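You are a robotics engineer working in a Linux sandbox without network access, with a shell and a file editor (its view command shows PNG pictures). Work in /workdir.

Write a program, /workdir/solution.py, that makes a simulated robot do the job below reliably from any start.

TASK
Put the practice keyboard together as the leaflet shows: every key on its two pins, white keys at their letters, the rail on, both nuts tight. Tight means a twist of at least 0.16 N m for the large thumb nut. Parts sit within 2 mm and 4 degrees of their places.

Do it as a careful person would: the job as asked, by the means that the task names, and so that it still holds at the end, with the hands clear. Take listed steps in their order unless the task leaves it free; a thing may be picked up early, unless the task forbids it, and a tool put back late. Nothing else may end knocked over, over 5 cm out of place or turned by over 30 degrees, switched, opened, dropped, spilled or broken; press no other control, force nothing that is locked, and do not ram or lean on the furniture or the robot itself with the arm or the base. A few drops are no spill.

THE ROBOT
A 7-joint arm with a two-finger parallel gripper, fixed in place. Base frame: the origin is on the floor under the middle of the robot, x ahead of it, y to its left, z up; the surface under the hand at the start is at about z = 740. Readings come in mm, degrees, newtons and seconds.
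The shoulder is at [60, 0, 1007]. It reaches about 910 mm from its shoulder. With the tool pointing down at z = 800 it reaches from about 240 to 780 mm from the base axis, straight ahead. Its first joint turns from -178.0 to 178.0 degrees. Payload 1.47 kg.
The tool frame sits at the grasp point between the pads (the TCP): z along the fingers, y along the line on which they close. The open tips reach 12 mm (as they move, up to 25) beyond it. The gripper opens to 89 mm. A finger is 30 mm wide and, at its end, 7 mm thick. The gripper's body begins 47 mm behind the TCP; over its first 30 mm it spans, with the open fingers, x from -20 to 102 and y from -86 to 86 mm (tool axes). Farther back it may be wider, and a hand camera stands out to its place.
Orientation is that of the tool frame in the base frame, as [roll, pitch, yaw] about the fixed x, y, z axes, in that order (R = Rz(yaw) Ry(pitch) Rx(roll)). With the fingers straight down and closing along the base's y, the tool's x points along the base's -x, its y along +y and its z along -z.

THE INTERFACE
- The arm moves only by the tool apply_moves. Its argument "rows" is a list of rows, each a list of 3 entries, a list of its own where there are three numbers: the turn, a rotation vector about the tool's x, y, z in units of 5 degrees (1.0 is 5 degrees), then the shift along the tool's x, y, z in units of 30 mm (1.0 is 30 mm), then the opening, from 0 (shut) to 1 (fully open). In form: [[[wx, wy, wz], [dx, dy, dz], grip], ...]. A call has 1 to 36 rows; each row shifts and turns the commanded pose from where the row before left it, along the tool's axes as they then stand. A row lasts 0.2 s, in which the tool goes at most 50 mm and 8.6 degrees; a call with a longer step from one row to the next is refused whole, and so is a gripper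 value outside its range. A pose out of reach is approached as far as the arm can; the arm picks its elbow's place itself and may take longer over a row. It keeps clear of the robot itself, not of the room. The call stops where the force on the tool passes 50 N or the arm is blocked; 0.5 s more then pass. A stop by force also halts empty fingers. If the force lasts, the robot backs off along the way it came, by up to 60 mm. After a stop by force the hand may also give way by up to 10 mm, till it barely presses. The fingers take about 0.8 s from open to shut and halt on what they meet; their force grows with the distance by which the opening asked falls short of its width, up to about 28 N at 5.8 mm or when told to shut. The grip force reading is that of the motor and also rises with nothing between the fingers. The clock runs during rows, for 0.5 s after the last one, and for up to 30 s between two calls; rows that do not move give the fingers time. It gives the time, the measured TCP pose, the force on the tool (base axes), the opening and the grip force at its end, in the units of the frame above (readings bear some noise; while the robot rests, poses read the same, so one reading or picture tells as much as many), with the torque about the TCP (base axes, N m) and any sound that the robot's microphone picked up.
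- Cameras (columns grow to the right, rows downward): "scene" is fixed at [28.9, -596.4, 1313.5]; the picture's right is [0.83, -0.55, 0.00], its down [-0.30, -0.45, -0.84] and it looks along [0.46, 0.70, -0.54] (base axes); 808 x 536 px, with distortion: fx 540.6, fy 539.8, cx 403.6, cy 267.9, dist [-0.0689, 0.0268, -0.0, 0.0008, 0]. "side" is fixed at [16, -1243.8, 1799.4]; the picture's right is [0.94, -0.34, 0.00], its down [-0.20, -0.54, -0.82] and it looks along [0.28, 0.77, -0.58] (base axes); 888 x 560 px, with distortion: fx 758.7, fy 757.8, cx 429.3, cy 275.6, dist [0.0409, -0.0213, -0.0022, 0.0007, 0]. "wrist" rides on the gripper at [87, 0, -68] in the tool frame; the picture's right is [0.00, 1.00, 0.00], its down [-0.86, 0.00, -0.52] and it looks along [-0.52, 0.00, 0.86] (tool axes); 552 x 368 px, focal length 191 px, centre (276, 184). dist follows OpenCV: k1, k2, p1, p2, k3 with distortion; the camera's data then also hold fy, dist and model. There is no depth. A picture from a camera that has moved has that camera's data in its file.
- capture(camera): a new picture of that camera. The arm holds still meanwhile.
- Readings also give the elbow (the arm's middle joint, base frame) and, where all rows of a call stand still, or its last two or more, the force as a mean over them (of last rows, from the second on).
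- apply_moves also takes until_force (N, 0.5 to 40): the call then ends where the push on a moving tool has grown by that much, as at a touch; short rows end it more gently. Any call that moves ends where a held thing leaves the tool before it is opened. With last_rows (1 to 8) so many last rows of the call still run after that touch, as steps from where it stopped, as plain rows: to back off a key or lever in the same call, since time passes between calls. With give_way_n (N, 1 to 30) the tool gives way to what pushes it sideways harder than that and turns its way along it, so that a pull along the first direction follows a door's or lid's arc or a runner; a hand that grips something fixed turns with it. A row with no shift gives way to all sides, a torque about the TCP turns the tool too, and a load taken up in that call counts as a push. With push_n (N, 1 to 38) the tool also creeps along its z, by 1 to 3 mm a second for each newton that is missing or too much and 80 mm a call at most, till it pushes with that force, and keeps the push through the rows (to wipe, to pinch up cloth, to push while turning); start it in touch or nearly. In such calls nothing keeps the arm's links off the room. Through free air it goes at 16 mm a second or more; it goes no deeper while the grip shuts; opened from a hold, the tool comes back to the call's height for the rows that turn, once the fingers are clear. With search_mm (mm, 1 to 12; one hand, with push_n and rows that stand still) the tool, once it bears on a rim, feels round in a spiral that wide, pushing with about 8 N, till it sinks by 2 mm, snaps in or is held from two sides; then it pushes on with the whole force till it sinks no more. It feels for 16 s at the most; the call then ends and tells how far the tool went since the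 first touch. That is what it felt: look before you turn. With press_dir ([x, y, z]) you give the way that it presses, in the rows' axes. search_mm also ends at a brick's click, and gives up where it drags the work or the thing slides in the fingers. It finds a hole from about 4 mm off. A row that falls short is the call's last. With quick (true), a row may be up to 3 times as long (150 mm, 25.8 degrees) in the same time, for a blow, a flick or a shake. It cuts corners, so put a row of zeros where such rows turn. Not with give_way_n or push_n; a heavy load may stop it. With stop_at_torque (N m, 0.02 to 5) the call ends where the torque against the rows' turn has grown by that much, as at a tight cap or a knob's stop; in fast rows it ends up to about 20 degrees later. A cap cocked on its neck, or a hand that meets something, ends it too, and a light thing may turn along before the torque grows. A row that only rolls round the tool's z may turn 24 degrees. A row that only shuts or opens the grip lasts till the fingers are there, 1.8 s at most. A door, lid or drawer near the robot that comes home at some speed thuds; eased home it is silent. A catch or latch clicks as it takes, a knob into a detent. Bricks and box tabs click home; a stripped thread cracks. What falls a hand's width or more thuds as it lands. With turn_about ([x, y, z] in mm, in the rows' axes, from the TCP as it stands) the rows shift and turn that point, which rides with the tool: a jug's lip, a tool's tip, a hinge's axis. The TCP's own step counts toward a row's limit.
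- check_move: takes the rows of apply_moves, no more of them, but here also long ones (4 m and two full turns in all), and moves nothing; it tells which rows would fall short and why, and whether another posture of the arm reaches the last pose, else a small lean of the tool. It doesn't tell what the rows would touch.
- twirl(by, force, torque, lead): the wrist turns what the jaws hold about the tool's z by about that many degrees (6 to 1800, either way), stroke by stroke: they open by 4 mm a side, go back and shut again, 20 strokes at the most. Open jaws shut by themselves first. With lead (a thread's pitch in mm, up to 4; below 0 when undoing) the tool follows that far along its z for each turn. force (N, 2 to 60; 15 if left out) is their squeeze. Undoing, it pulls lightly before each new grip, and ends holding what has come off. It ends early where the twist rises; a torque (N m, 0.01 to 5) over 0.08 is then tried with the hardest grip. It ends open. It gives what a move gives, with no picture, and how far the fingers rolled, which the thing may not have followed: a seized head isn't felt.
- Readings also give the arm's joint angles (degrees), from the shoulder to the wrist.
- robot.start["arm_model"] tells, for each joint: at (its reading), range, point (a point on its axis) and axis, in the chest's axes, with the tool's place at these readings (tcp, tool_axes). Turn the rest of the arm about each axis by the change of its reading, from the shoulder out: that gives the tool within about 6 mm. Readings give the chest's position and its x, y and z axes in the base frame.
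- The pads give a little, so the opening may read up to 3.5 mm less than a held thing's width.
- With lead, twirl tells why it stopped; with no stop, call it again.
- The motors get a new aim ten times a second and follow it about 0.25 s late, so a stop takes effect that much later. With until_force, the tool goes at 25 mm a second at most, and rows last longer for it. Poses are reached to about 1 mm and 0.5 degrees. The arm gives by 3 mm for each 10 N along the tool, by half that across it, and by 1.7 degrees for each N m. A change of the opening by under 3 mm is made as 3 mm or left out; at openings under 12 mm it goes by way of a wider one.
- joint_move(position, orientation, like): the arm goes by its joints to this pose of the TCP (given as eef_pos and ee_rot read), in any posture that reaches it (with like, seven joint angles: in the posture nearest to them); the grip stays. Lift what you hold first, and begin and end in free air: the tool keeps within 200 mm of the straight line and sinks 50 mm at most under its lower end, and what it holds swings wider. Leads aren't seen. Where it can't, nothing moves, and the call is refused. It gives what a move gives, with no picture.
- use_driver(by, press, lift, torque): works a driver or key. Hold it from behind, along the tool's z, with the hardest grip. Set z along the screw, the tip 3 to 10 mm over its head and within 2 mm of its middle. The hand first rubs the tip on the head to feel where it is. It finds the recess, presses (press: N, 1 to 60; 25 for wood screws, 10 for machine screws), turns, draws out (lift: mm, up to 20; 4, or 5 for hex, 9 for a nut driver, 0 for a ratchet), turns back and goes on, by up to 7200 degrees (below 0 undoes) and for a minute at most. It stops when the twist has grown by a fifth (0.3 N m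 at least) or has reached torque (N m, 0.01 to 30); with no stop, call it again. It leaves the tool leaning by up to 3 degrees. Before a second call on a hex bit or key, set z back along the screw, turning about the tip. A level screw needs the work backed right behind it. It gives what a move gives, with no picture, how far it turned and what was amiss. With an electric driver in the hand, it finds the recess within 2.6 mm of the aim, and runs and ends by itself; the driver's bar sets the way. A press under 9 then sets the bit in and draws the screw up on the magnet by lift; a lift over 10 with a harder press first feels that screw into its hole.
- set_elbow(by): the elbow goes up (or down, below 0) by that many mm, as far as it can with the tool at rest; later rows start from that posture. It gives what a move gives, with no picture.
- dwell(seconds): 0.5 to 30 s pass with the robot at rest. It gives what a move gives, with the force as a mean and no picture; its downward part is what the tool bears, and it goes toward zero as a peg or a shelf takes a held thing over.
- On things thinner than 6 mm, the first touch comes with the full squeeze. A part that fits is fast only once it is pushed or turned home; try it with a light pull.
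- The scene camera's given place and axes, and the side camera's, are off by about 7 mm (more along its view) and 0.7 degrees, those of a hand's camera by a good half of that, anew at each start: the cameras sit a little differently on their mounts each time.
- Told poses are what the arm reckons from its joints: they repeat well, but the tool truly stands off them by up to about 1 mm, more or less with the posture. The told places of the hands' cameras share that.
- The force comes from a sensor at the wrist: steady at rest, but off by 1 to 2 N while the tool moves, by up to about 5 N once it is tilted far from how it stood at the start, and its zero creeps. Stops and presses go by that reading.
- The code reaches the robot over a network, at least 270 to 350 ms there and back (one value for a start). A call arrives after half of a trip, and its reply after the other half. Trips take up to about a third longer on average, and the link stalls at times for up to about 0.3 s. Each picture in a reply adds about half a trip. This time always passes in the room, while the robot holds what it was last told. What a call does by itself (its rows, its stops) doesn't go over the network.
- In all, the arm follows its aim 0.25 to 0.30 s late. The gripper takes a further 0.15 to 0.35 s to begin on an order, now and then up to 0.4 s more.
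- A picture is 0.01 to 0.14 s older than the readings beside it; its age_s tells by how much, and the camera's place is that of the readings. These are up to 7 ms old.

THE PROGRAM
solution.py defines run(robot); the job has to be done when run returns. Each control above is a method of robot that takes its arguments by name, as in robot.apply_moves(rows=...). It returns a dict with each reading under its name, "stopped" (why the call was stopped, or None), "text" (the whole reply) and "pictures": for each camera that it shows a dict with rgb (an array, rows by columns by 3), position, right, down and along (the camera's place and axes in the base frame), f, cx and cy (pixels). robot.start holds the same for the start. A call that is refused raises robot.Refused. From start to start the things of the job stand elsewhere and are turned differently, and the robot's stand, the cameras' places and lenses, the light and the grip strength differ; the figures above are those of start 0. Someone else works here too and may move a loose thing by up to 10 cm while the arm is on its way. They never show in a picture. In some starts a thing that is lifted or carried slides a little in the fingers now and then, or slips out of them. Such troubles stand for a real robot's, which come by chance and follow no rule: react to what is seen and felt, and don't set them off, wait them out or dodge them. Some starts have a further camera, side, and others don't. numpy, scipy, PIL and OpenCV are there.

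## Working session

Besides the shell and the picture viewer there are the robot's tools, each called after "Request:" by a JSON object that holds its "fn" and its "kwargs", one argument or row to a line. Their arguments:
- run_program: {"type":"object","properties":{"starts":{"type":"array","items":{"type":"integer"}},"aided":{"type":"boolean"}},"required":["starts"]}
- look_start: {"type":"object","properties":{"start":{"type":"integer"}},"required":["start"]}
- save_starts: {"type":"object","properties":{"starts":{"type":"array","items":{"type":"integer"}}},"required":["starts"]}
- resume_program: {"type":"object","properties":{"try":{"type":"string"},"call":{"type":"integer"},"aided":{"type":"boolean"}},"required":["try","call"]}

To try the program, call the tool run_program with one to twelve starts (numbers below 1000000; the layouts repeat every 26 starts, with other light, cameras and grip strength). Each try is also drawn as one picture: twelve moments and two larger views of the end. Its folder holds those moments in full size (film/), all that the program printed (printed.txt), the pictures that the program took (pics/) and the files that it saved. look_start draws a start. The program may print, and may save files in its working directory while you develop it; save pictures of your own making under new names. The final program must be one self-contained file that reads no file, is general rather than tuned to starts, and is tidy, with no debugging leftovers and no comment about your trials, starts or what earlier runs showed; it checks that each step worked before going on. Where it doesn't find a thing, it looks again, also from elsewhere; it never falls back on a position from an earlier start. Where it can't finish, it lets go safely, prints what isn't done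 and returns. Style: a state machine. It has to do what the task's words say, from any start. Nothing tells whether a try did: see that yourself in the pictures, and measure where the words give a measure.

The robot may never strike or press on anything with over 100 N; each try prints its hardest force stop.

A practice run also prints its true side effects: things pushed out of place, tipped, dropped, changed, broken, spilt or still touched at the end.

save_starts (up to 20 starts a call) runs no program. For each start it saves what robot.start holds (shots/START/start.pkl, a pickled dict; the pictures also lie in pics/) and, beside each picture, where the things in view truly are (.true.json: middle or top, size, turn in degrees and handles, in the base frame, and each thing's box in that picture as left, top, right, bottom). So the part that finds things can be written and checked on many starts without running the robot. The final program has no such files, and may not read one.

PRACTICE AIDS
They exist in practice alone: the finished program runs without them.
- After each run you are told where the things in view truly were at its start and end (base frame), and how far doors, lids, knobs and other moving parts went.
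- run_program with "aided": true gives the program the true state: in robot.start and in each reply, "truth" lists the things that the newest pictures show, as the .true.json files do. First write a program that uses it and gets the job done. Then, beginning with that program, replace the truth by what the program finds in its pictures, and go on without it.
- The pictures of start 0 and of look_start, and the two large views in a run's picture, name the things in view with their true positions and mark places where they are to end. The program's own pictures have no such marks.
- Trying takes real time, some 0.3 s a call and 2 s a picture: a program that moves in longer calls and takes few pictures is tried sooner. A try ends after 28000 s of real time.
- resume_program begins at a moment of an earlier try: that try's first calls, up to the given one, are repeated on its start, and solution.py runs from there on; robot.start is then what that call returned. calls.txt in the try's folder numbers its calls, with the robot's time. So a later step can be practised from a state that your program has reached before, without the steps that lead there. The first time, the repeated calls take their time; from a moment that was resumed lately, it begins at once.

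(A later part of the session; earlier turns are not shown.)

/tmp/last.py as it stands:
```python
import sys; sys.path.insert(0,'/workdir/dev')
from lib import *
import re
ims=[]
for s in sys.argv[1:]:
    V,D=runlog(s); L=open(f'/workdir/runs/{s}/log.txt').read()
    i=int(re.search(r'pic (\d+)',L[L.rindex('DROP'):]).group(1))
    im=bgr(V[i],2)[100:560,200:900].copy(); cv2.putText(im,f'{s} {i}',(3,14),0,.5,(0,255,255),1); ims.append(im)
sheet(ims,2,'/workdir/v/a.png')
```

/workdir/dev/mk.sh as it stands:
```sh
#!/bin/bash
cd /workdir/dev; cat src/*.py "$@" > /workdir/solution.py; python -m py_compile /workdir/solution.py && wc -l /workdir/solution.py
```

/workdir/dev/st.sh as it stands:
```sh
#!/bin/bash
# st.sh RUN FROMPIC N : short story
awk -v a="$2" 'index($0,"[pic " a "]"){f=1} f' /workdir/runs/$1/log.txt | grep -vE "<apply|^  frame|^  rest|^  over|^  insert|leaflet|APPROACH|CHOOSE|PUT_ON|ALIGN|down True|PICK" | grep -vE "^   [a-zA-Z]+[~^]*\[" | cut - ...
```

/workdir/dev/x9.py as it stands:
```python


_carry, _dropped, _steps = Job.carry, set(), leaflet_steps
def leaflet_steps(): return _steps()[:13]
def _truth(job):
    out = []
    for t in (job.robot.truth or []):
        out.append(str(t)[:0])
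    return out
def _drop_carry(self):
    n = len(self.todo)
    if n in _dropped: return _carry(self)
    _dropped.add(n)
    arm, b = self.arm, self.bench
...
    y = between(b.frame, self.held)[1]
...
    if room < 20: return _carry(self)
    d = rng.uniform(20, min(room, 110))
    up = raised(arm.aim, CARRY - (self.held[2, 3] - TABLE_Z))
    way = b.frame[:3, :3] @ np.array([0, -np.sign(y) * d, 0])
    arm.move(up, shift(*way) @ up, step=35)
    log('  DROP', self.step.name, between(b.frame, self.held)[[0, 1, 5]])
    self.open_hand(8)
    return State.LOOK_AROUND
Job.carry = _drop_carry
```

```bash
cd /workdir/dev; ./st.sh 054_start61 0 45
```

```text
 [pic 0]#214 432s SURVEY black
 [pic 1] [pic 2] [pic 3] [pic 4] [pic 5] grasp black False 24 3 [-110. 0. -28.4 0. 0. 0. ] [-84.24 118.32 3.81]
 [pic 6] confirm 3:100/100/62 [-0.15 -0.63 -0.06] 62
 [pic 7] track [ 0.26 0.26 -0.01] 0.64 0.33 32
 grip 12.1 27.9 [0. 0. 0.2]
#237 522s SET_DOWN black
 brought 12.1 [ 0. 0.2 -0.5] [-30.08 179.87 46.04]
 set [-30. 180. 0.] [ 0.19 0.54 0.54 -0.1 -0.33 0.07] 0.5301452240595381 [-0.3 -0.2 1.2] 12.1
 grasp black False 0.5 3 [ 20. 0. -36.4 0. 0. 0. ] [-30. 180. 0.]
 [pic 8] confirm 3:100/100/96 [0.09 0.97 0.16] 96
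 [pic 9] track [-0.24 -0.05 -0.02] 0.97 0.88 93
 grip 12.4 27.7 [-0.1 0. 0.3]
#250 547s SET_DOWN black
 brought 12.1 [ 0.2 -0.1 -0.6] [ 19.93 540.11 43.87]
 set [ 20. 540. -0.09] [-0.31 3.8 2.87 -0.2 0.06 0.05] 4.757042049752954 [-0.2 0.1 0.1] 12.4
#254 560s LOOK_AROUND black
 [pic 10] grasp black False 8 1 [-38.69 0. -32. -0. 20. -0. ] [ 18.61 523.82 -0.76]
 [pic 11] confirm 1:100/100/96 [0.41 0.02 0.2 ] 96
 [pic 12] track [ 0.08 -0.12 0.06] 1.0 1.0 85
 grip 18.0 27.9 [0. 0. 0.6]
#266 581s SET_DOWN black
 brought 18.0 [ 0.1 0.1 -0.3] [-29.88 340.38 36.2 ]
 set [-30. 340. 0.] [ 0.7 -0.3 -0.16 0. -0.2 0.17] -0.163647947714594 [ 0.2 -0.1 1.3] 18.0
 grasp black False 0.5 1 [ -0. -29.71 -29.51 -7.85 -7.85 -89.75] [-30. 340. 0.]
 [pic 13] confirm 1:100/100/96 [ 0.32 -0.34 0.19] 96
 [pic 14] track [ 0.45 -0.5 -0.11] 1.0 1.0 71
 grip 24.0 27.8 [0. 0.1 0.4]
#279 611s SET_DOWN black
 brought 24.0 [ 0.4 0.3 -0.4] [ 19.8 459.62 44.4 ]
 set [ 20. 460. 0.] [ 0.65 0.31 0.72 -0. -0.02 -0.01] 0.489720386521185 [0.2 0.1 0.4] 24.0
#283 624s LOOK_AROUND black
 [pic 15] grasp black False 4 0 [-60. 0. -28.4 0. 0. 0. ] [ 19.36 451.37 -0.29]
 [pic 16] confirm 0:100/100/76 [ 0.35 -0.06 0.32] 76
 [pic 17] track [-0.34 -0.32 0.03] 1.0 1.0 64
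 grip 12.1 27.8 [0. 0.1 0.3]
#295 646s SET_DOWN black
 brought 12.1 [ 0.2 0.4 -0.2] [-30.38 179.41 36.4 ]
 set [-30. 180. 0.] [-0.31 -0.51 -0. 0.1 0. -0.13] -0.0001224519876359409 [0. 0.4 0.3] 12.1
 grasp black False 0.0 0 [ 3. 0. -42.4 0. 0. 0. ] [-30. 180. 0.]
 [pic 18] confirm 0:100/100/96 [-0.62 -0.1 -0.07] 96
 [pic 19] track [ 0.33 -0.21 -0.02] 0.94 1.0 90
 grip 12.1 28.4 [-0.3 0.2 0.4]
#308 673s CARRY black
 brought 12.1 [ 0.1 0.4 -0.3] [ 26.98 -61.96 69. ]
 [pic 20] hand [-0.1 -0.01 0.29 -0.13 -0.02 -0. ] 0.98 1.0 84
```

```bash
cd /workdir/dev; cp -r src src_054; ./mk.sh dbg.py x9.py
```

```text
1805 /workdir/solution.py
```

Request:
{"fn": "run_program", "kwargs": {
  "starts": [69,74,56,65,67,71],
  "aided": true
}}

```text
start 69: the program ran to its end; ended at 671 s after 274 calls; force stops 0; side effects: none; picture: runs/055_start69/film.png
truly, at the start (base frame, mm): key frame middle [457.0, 76.0, 779.0], turned -87.0 degrees; white c key middle [430.0, -202.0, 753.0], turned -93.0 degrees; black key middle [450.0, 277.0, 755.0], turned -90.0 degrees; white d key middle [583.0, 573.0, 753.0], turned -107.0 degrees; black key middle [460.0, -349.0, 755.0], turned -100.0 degrees; white e key middle [412.0, 392.0, 753.0], turned -87.0 degrees; white f key middle [427.0, -290.0, 753.0], turned -93.0 degrees; black key middle [385.0, -99.0, 755.0], turned -82.0 degrees; white g key middle [437.0, 234.0, 753.0], turned -94.0 degrees; black key middle [450.0, -241.0, 755.0], turned -90.0 degrees; white a key middle [441.0, -150.0, 753.0], turned -91.0 degrees; black key middle [389.0, 465.0, 755.0], turned -77.0 degrees; white b key middle [427.0, 327.0, 753.0], turned -86.0 degrees; key stop rail middle [629.0, 398.0, 747.0], turned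 103.0 degrees; large thumb nut middle [648.0, -18.0, 746.0], turned 115.0 degrees; large thumb nut middle [684.0, -163.0, 746.0], turned -79.0 degrees
truly, at the end (base frame, mm): key frame middle [457.0, 76.0, 779.0], turned -87.0 degrees; white c key middle [430.0, -202.0, 753.0], turned -93.0 degrees; black key middle [450.0, 247.0, 767.0], turned -94.0 degrees; white d key middle [583.0, 573.0, 753.0], turned -107.0 degrees; black key middle [487.0, 42.0, 783.0], turned -87.0 degrees; white e key middle [412.0, 392.0, 753.0], turned -87.0 degrees; white f key middle [427.0, -290.0, 753.0], turned -93.0 degrees; black key middle [482.0, 139.0, 783.0], turned -87.0 degrees; white g key middle [437.0, 234.0, 753.0], turned -94.0 degrees; black key middle [483.0, 111.0, 783.0], turned -87.0 degrees; white a key middle [441.0, -150.0, 753.0], turned -91.0 degrees; black key middle [485.0, 69.0, 783.0], turned -87.0 degrees; white b key middle [427.0, 327.0, 753.0], turned -86.0 degrees; key stop rail middle [629.0, 398.0, 747.0], turned 103.0 degrees; large thumb nut middle [648.0, -18.0, 746.0], turned 115.0 degrees; large thumb nut middle [684.0, -163.0, 746.0], turned -79.0 degrees
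Not done: black key
Not done: C key
Not done: D key
Not done: E key
Not done: F key
Not done: G key
Not done: A key
Not done: B key
Not done: rail

start 74: the program ran to its end; ended at 713 s after 293 calls; force stops 0; side effects: none; picture: runs/055_start74/film.png
truly, at the start (base frame, mm): key frame middle [405.0, 344.0, 779.0], turned -45.0 degrees; white c key middle [540.0, 125.0, 753.0], turned -48.0 degrees; black key middle [243.0, 458.0, 755.0], turned -43.0 degrees; white d key middle [77.0, 683.0, 753.0], turned -61.0 degrees; black key middle [702.0, -18.0, 755.0], turned -14.0 degrees; white e key middle [132.0, 546.0, 753.0], turned -44.0 degrees; white f key middle [633.0, 80.0, 753.0], turned -47.0 degrees; black key middle [500.0, 250.0, 755.0], turned -43.0 degrees; white g key middle [245.0, 390.0, 753.0], turned -44.0 degrees; black key middle [598.0, 105.0, 755.0], turned -47.0 degrees; white a key middle [510.0, 194.0, 753.0], turned -45.0 degrees; black key middle [79.0, 557.0, 755.0], turned -48.0 degrees; white b key middle [195.0, 500.0, 753.0], turned -46.0 degrees; key stop rail middle [305.0, 646.0, 747.0], turned -49.0 degrees; large thumb nut middle [691.0, 337.0, 746.0], turned 4.0 degrees; large thumb nut middle [723.0, 293.0, 746.0], turned -69.0 degrees
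truly, at the end (base frame, mm): key frame middle [405.0, 344.0, 779.0], turned -45.0 degrees; white c key middle [540.0, 125.0, 753.0], turned -48.0 degrees; black key middle [296.0, 404.0, 746.0], turned -47.0 degrees; white d key middle [77.0, 683.0, 753.0], turned -61.0 degrees; black key middle [431.0, 358.0, 783.0], turned -45.0 degrees; white e key middle [132.0, 546.0, 753.0], turned -44.0 degrees; white f key middle [633.0, 80.0, 753.0], turned -47.0 degrees; black key middle [450.0, 339.0, 783.0], turned -45.0 degrees; white g key middle [251.0, 443.0, 753.0], turned -45.0 degrees; black key middle [382.0, 407.0, 783.0], turned -45.0 degrees; white a key middle [510.0, 194.0, 753.0], turned -45.0 degrees; black key middle [402.0, 387.0, 783.0], turned -45.0 degrees; white b key middle [195.0, 500.0, 753.0], turned -46.0 degrees; key stop rail middle [305.0, 646.0, 747.0], turned -49.0 degrees; large thumb nut middle [691.0, 337.0, 746.0], turned 4.0 degrees; large thumb nut middle [723.0, 293.0, 746.0], turned -69.0 degrees
Not done: black key
Not done: C key
Not done: D key
Not done: E key
Not done: F key
Not done: G key
Not done: A key
Not done: B key
Not done: rail

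start 56: the program ran to its end; ended at 1297 s after 622 calls; force stops 0; side effects: none; picture: runs/055_start56/film.png
truly, at the start (base frame, mm): key frame middle [323.0, 414.0, 779.0], turned -49.0 degrees; white c key middle [467.0, 181.0, 753.0], turned -46.0 degrees; black key middle [129.0, 529.0, 755.0], turned -43.0 degrees; white d key middle [-12.0, 702.0, 753.0], turned -35.0 degrees; black key middle [678.0, 97.0, 755.0], turned -50.0 degrees; white e key middle [77.0, 616.0, 753.0], turned -42.0 degrees; white f key middle [585.0, 148.0, 753.0], turned -39.0 degrees; black key middle [449.0, 320.0, 755.0], turned -42.0 degrees; white g key middle [175.0, 506.0, 753.0], turned -47.0 degrees; black key middle [551.0, 186.0, 755.0], turned -47.0 degrees; white a key middle [419.0, 219.0, 753.0], turned -42.0 degrees; black key middle [26.0, 629.0, 755.0], turned -47.0 degrees; white b key middle [87.0, 555.0, 753.0], turned -44.0 degrees; key stop rail middle [220.0, 702.0, 747.0], turned -45.0 degrees; large thumb nut middle [577.0, 388.0, 746.0], turned 123.0 degrees; large thumb nut middle [651.0, 354.0, 746.0], turned -140.0 degrees
truly, at the end (base frame, mm): key frame middle [323.0, 414.0, 779.0], turned -49.0 degrees; white c key middle [279.0, 469.0, 781.0], turned -49.0 degrees; black key middle [385.0, 386.0, 783.0], turned -49.0 degrees; white d key middle [294.0, 451.0, 781.0], turned -49.0 degrees; black key middle [350.0, 426.0, 783.0], turned -49.0 degrees; white e key middle [309.0, 434.0, 781.0], turned -49.0 degrees; white f key middle [325.0, 416.0, 781.0], turned -49.0 degrees; black key middle [304.0, 479.0, 783.0], turned -49.0 degrees; white g key middle [340.0, 398.0, 781.0], turned -49.0 degrees;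 black key middle [323.0, 457.0, 783.0], turned -49.0 degrees; white a key middle [356.0, 380.0, 781.0], turned -49.0 degrees; black key middle [367.0, 406.0, 783.0], turned -49.0 degrees; white b key middle [371.0, 362.0, 781.0], turned -49.0 degrees; key stop rail middle [314.0, 407.0, 798.0], turned -49.0 degrees; large thumb nut middle [577.0, 388.0, 746.0], turned 123.0 degrees; large thumb nut middle [651.0, 354.0, 746.0], turned -140.0 degrees

start 65: the program ran to its end; ended at 1202 s after 600 calls; force stops 0; side effects: none; picture: runs/055_start65/film.png
truly, at the start (base frame, mm): key frame middle [467.0, 67.0, 779.0], turned -96.0 degrees; white c key middle [440.0, -182.0, 753.0], turned -87.0 degrees; black key middle [467.0, 284.0, 755.0], turned -92.0 degrees; white d key middle [393.0, 524.0, 753.0], turned -84.0 degrees; black key middle [416.0, -370.0, 755.0], turned -85.0 degrees; white e key middle [417.0, 378.0, 753.0], turned -90.0 degrees; white f key middle [501.0, -304.0, 753.0], turned -91.0 degrees; black key middle [442.0, -86.0, 755.0], turned -89.0 degrees; white g key middle [404.0, 243.0, 753.0], turned -90.0 degrees; black key middle [481.0, -231.0, 755.0], turned -84.0 degrees; white a key middle [429.0, -121.0, 753.0], turned -90.0 degrees; black key middle [396.0, 417.0, 755.0], turned -91.0 degrees; white b key middle [395.0, 338.0, 753.0], turned -90.0 degrees; key stop rail middle [627.0, 326.0, 747.0], turned -94.0 degrees; large thumb nut middle [625.0, -89.0, 746.0], turned -35.0 degrees; large thumb nut middle [614.0, -172.0, 746.0], turned -81.0 degrees
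truly, at the end (base frame, mm): key frame middle [467.0, 67.0, 779.0], turned -96.0 degrees; white c key middle [477.0, 137.0, 781.0], turned -96.0 degrees; black key middle [488.0, 2.0, 783.0], turned -96.0 degrees; white d key middle [475.0, 114.0, 781.0], turned -96.0 degrees; black key middle [494.0, 56.0, 783.0], turned -96.0 degrees; white e key middle [472.0, 90.0, 781.0], turned -96.0 degrees; white f key middle [470.0, 67.0, 781.0], turned -96.0 degrees; black key middle [502.0, 125.0, 783.0], turned -96.0 degrees; white g key middle [467.0, 43.0, 781.0], turned -96.0 degrees; black key middle [499.0, 96.0, 783.0], turned -96.0 degrees; white a key middle [464.0, 20.0, 781.0], turned -96.0 degrees; black key middle [491.0, 29.0, 783.0], turned -96.0 degrees; white b key middle [462.0, -3.0, 781.0], turned -96.0 degrees; key stop rail middle [456.0, 69.0, 798.0], turned -96.0 degrees; large thumb nut middle [625.0, -89.0, 746.0], turned -35.0 degrees; large thumb nut middle [614.0, -172.0, 746.0], turned -81.0 degrees

start 67: the program ran to its end; ended at 763 s after 301 calls; force stops 0; side effects: none; picture: runs/055_start67/film.png
truly, at the start (base frame, mm): key frame middle [406.0, 304.0, 779.0], turned -45.0 degrees; white c key middle [574.0, 106.0, 753.0], turned -43.0 degrees; black key middle [267.0, 462.0, 755.0], turned -42.0 degrees; white d key middle [131.0, 690.0, 753.0], turned -58.0 degrees; black key middle [832.0, 111.0, 755.0], turned -41.0 degrees; white e key middle [171.0, 514.0, 753.0], turned -48.0 degrees; white f key middle [652.0, 21.0, 753.0], turned -44.0 degrees; black key middle [541.0, 221.0, 755.0], turned -45.0 degrees; white g key middle [276.0, 408.0, 753.0], turned -45.0 degrees; black key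 middle [661.0, 101.0, 755.0], turned -47.0 degrees; white a key middle [515.0, 129.0, 753.0], turned -47.0 degrees; black key middle [125.0, 536.0, 755.0], turned -46.0 degrees; white b key middle [194.0, 459.0, 753.0], turned -42.0 degrees; key stop rail middle [344.0, 607.0, 747.0], turned -45.0 degrees; large thumb nut middle [659.0, 329.0, 746.0], turned -126.0 degrees; large thumb nut middle [722.0, 275.0, 746.0], turned 47.0 degrees
truly, at the end (base frame, mm): key frame middle [406.0, 304.0, 779.0], turned -45.0 degrees; white c key middle [575.0, 106.0, 753.0], turned -42.0 degrees; black key middle [327.0, 400.0, 746.0], turned -45.0 degrees; white d key middle [131.0, 690.0, 753.0], turned -58.0 degrees; black key middle [451.0, 299.0, 783.0], turned -45.0 degrees; white e key middle [171.0, 514.0, 753.0], turned -48.0 degrees; white f key middle [652.0, 21.0, 753.0], turned -44.0 degrees; black key middle [383.0, 367.0, 783.0], turned -45.0 degrees; white g key middle [276.0, 408.0, 753.0], turned -45.0 degrees; black key middle [403.0, 347.0, 783.0], turned -45.0 degrees; white a key middle [514.0, 131.0, 753.0], turned -46.0 degrees; black key middle [432.0, 318.0, 783.0], turned -45.0 degrees; white b key middle [194.0, 459.0, 753.0], turned -42.0 degrees; key stop rail middle [344.0, 607.0, 747.0], turned -45.0 degrees; large thumb nut middle [659.0, 329.0, 746.0], turned -126.0 degrees; large thumb nut middle [722.0, 275.0, 746.0], turned 47.0 degrees
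Not done: black key
Not done: C key
Not done: D key
Not done: E key
Not done: F key
Not done: G key
Not done: A key
Not done: B key
Not done: rail

start 71: the program ran to its end; ended at 932 s after 502 calls; force stops 0; side effects: none; picture: runs/055_start71/film.png
truly, at the start (base frame, mm): key frame middle [386.0, 321.0, 779.0], turned -45.0 degrees; white c key middle [541.0, 128.0, 753.0], turned -52.0 degrees; black key middle [228.0, 479.0, 755.0], turned -45.0 degrees; white d key middle [9.0, 655.0, 753.0], turned -27.0 degrees; black key middle [746.0, 52.0, 755.0], turned -46.0 degrees; white e key middle [118.0, 528.0, 753.0], turned -46.0 degrees; white f key middle [701.0, 123.0, 753.0], turned -47.0 degrees; black key middle [444.0, 193.0, 755.0], turned -43.0 degrees; white g key middle [243.0, 414.0, 753.0], turned -36.0 degrees; black key middle [565.0, 70.0, 755.0], turned -42.0 degrees; white a key middle [491.0, 176.0, 753.0], turned -46.0 degrees; black key middle [127.0, 633.0, 755.0], turned -38.0 degrees; white b key middle [164.0, 491.0, 753.0], turned -45.0 degrees; key stop rail middle [318.0, 598.0, 747.0], turned -40.0 degrees; large thumb nut middle [681.0, 235.0, 746.0], turned -107.0 degrees; large thumb nut middle [780.0, 327.0, 746.0], turned 62.0 degrees
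truly, at the end (base frame, mm): key frame middle [386.0, 321.0, 779.0], turned -45.0 degrees; white c key middle [338.0, 373.0, 781.0], turned -45.0 degrees; black key middle [449.0, 297.0, 783.0], turned -45.0 degrees; white d key middle [354.0, 357.0, 781.0], turned -45.0 degrees; black key middle [431.0, 316.0, 783.0], turned -45.0 degrees; white e key middle [371.0, 340.0, 781.0], turned -45.0 degrees; white f key middle [388.0, 323.0, 781.0], turned -45.0 degrees; black key middle [363.0, 385.0, 783.0], turned -45.0 degrees; white g key middle [404.0, 307.0, 781.0], turned -45.0 degrees; black key middle [382.0, 365.0, 783.0], turned -45.0 degrees; white a key middle [421.0, 290.0, 781.0], turned -45.0 degrees; black key middle [412.0, 335.0, 783.0], turned -45.0 degrees; white b key middle [437.0, 273.0, 781.0], turned -45.0 degrees; key stop rail middle [378.0, 314.0, 798.0], turned -45.0 degrees; large thumb nut middle [681.0, 235.0, 746.0], turned -107.0 degrees; large thumb nut middle [780.0, 327.0, 746.0], turned 62.0 degrees
```

```bash
cd /workdir/dev; ls; wc -l src/*; cat st.sh; python /tmp/last.py 055_start69 055_start74 055_start67
```

```text
ba.py
base.py
cal.pkl
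cams0.pkl
cams_frame.pkl
col.pkl
dbg.py
e1.py
e2.py
e3.py
e4.py
e5.py
e6.py
e7.py
e8.py
ed.py
efit.py
ex1.py
ex2.py
ex3.py
fin.py
geo.py
kin.py
kp.pkl
lay.py
lib.py
m1.py
m2.py
mc.py
mk.sh
mres.py
n1.py
n2.py
n3.py
n_head.py
names.py
nuts.py
nutstat.py
pl.py
pl2.py
reg.py
res.py
sheet.py
smoke.py
snap.py
src
src_011
src_017
src_047
src_054
src_bak_046
st.sh
story.py
summ.py
t1.py
t10.py
t2.py
t3.py
t4.py
t5.py
t6.py
t7.py
t8.py
t9.py
u1.py
u2.py
u3.py
u4.py
u5.py
u6.py
u7.py
v.py
w1.py
w10.py
w2.py
w3.py
w4.py
w5.py
w6.py
w7.py
w8.py
w9.py
x1.py
x2.py
x3.py
x4.py
x5.py
x6.py
x7.py
x8.py
x9.py
y1.py
y2.py
y3.py
y4.py
z1.py
z2.py
z3.py
z4.py
   91 src/a_geometry.py
  317 src/b_models.py
  411 src/c_view.py
  175 src/d_arm.py
  335 src/e_plan.py
  378 src/f_job.py
 1707 total
#!/bin/bash
# st.sh RUN FROMPIC N : short story
awk -v a="$2" 'index($0,"[pic " a "]"){f=1} f' /workdir/runs/$1/log.txt | grep -vE "<apply|^  frame|^  rest|^  over|^  insert|leaflet|APPROACH|CHOOSE|PUT_ON|ALIGN|down True|PICK" | grep -vE "^   [a-zA-Z]+[~^]*\[" | cut -c1-110 | awk '/\[pic/{printf "%s",$0; next} {print}' | sed 's/  */ /g' | head -$3; echo
```

View /workdir/v/a.png

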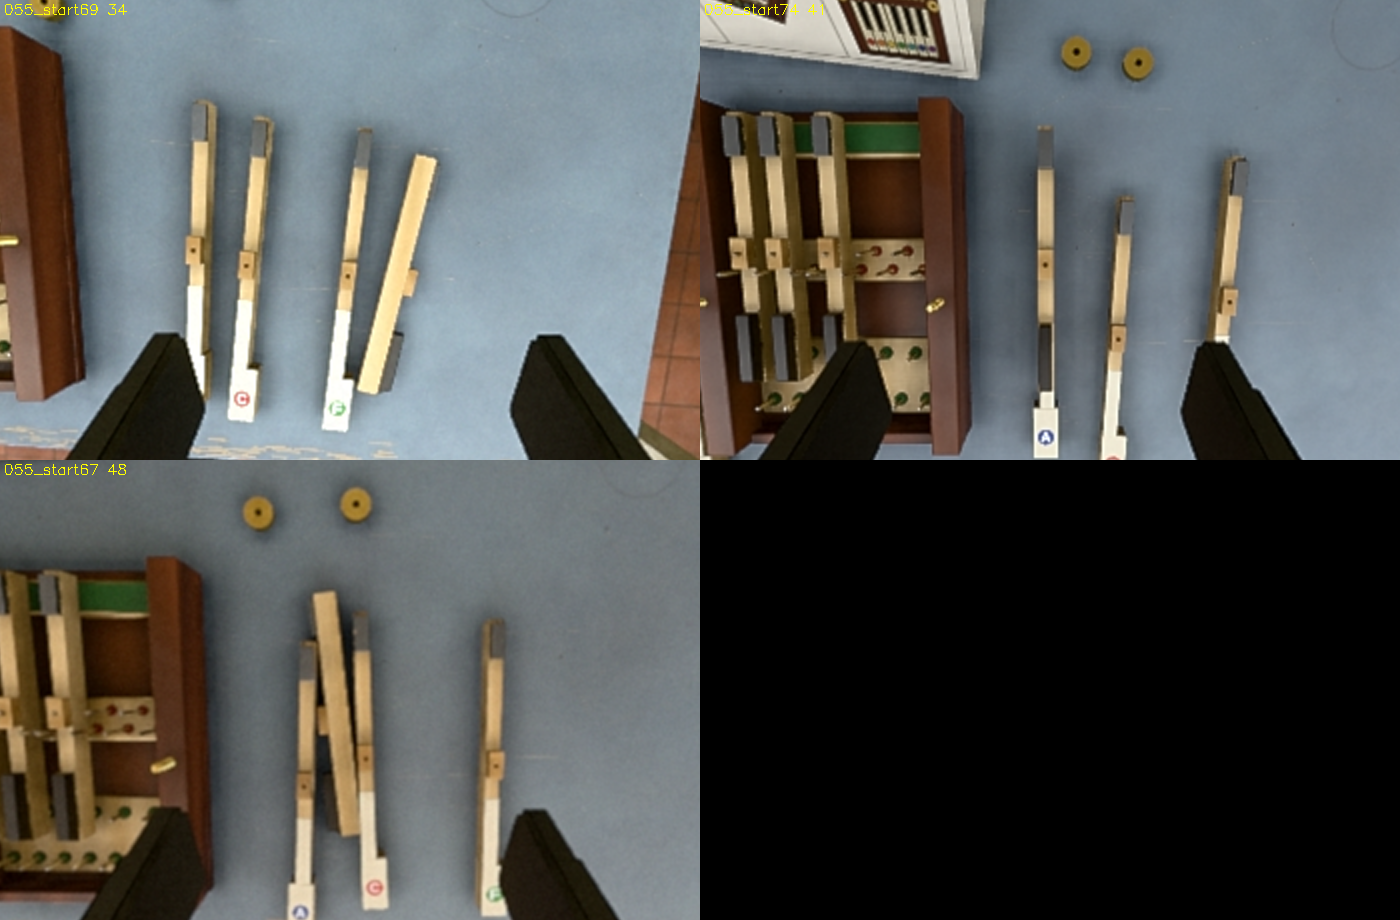

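```bash
cd /workdir/dev; cat /tmp/last.py; cat x9.py; for s in 69 74 67; do echo == $s; tail -n 40 ../runs/055_start$s/log.txt | grep -v "<apply" | cut -c1-150 | tail -n 22; ls ../runs/055_start$s/pics | tail -2; cat ../runs/055_start$s/printed.txt | tail -3; done
```

```text
import sys; sys.path.insert(0,'/workdir/dev')
from lib import *
import re
ims=[]
for s in sys.argv[1:]:
    V,D=runlog(s); L=open(f'/workdir/runs/{s}/log.txt').read()
    i=int(re.search(r'pic (\d+)',L[L.rindex('DROP'):]).group(1))
    im=bgr(V[i],2)[100:560,200:900].copy(); cv2.putText(im,f'{s} {i}',(3,14),0,.5,(0,255,255),1); ims.append(im)
sheet(ims,2,'/workdir/v/a.png')


_carry, _dropped, _steps = Job.carry, set(), leaflet_steps
def leaflet_steps(): return _steps()[:13]
def _truth(job):
    out = []
    for t in (job.robot.truth or []):
        out.append(str(t)[:0])
    return out
def _drop_carry(self):
    n = len(self.todo)
    if n in _dropped: return _carry(self)
    _dropped.add(n)
    arm, b = self.arm, self.bench
    rng = np.random.default_rng(int(abs(b.frame[0, 3]) * 10) + n + 1000)
    y = between(b.frame, self.held)[1]
    room = abs(y) - (135 if self.step.name != RAIL else 230) + 60 * (rng.random() < 0.25)
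    if room < 20: return _carry(self)
    d = rng.uniform(20, min(room, 110))
    up = raised(arm.aim, CARRY - (self.held[2, 3] - TABLE_Z))
    way = b.frame[:3, :3] @ np.array([0, -np.sign(y) * d, 0])
    arm.move(up, shift(*way) @ up, step=35)
    log('  DROP', self.step.name, between(b.frame, self.held)[[0, 1, 5]])
    self.open_hand(8)
    return State.LOOK_AROUND
Job.carry = _drop_carry
== 69
   [pic 66]
   F[-43, -362, -6]3.3 nut[212, -253, -4]3.3 A[-20, -230, -4]3.3 B[-4, 246, 0]3.3 nut[186, -107, -4]3.3 G[-2, 157, -7]3.3 C[-35, -272, -6]3.3 D[165, 4
#252 585s CHOOSE black
#252 585s SURVEY black
   [pic 67]
   [pic 68]
   [pic 69]
   [pic 70]
   [pic 71]
   F[-43, -362, -6]3.3 nut[212, -253, -4]3.3 A[-20, -230, -4]3.3 B[-4, 246, 0]3.3 nut[186, -107, -4]3.3 G[-2, 157, -7]3.3 C[-35, -272, -6]3.3 D[165, 4
#267 628s CHOOSE black
  grasp black False 25 0 [ -0.  -10.  -46.4   0.    0.  -90. ] [  4.83 169.52  -3.7 ]
#267 628s APPROACH black
   [pic 72]
  confirm 0:31/38/-36 [ 0.99  0.69 -1.96] 30
  leaning [ 0.83  3.52 20.15 11.79 -4.34 -0.13] 0.56 0.67 54
#270 663s LOOK_AROUND black
   [pic 73]
   F[-43, -362, -6]3.3 nut[212, -253, -4]3.3 A[-20, -230, -4]3.3 B[-4, 246, 0]3.3 nut[186, -107, -4]3.3 G[-2, 157, -7]3.3 C[-35, -272, -6]3.3 D[165, 4
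#274 671s CHOOSE black
#274 671s SURVEY black
#274 671s RETREAT black
321_wrist.json
321_wrist.png
Not done: A key
Not done: B key
Not done: rail
== 74
#259 593s LOOK_AROUND black
   [pic 66]
   F[-17, -342, -3]3.3 nut[196, -207, -45]3.3 nut[187, -260, -45]3.3 B[-29, 254, -1]3.3 C[-52, -244, -3]3.3 D[18, 471, -16]3.3 G[-30, 180, 0]3.3 A[-24
#263 600s CHOOSE black
#263 600s SURVEY black
   [pic 67]
   [pic 68]
   [pic 69]
   [pic 70]
   [pic 71]
   F[-17, -342, -3]3.3 nut[196, -207, -45]3.3 nut[187, -260, -45]3.3 B[-29, 254, -1]3.3 C[-52, -244, -3]3.3 D[18, 471, -16]3.3 G[-30, 180, 0]3.3 A[-24
#278 643s CHOOSE black
#278 643s SURVEY black
   [pic 72]
   [pic 73]
   [pic 74]
   [pic 75]
   [pic 76]
   F[-17, -342, -3]3.3 nut[196, -207, -45]3.3 nut[187, -260, -45]3.3 B[-29, 254, -1]3.3 C[-52, -244, -3]3.3 D[18, 471, -16]3.3 G[-30, 180, 0]3.3 A[-24
#293 712s CHOOSE black
#293 712s SURVEY black
#293 712s RETREAT black
337_wrist.json
337_wrist.png
Not done: A key
Not done: B key
Not done: rail
== 67
   [pic 69]
   [pic 70]
   F[-19, -369, 1]3.3 nut[194, -163, -45]3.3 nut[201, -245, -45]3.3 A[-38, -202, -3]3.3 G[-9, 167, 0]3.3 C[-13, -253, 2]3.3 rail[172, 257, 90]3.3 B[-2
#271 621s CHOOSE black
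#271 621s SURVEY black
   [pic 71]
   [pic 72]
   [pic 73]
   [pic 74]
   [pic 75]
   F[-19, -369, 1]3.3 nut[194, -163, -45]3.3 nut[201, -245, -45]3.3 A[-38, -202, -3]3.3 G[-9, 167, 0]3.3 C[-13, -253, 2]3.3 rail[172, 257, 90]3.3 B[-2
#286 695s CHOOSE black
#286 695s SURVEY black
   [pic 76]
   [pic 77]
   [pic 78]
   [pic 79]
   [pic 80]
   F[-19, -369, 1]3.3 nut[194, -163, -45]3.3 nut[201, -245, -45]3.3 A[-38, -202, -3]3.3 G[-9, 167, 0]3.3 C[-13, -253, 2]3.3 rail[172, 257, 90]3.3 B[-2
#301 762s CHOOSE black
#301 762s SURVEY black
#301 762s RETREAT black
348_wrist.json
348_wrist.png
Not done: A key
Not done: B key
Not done: rail
```

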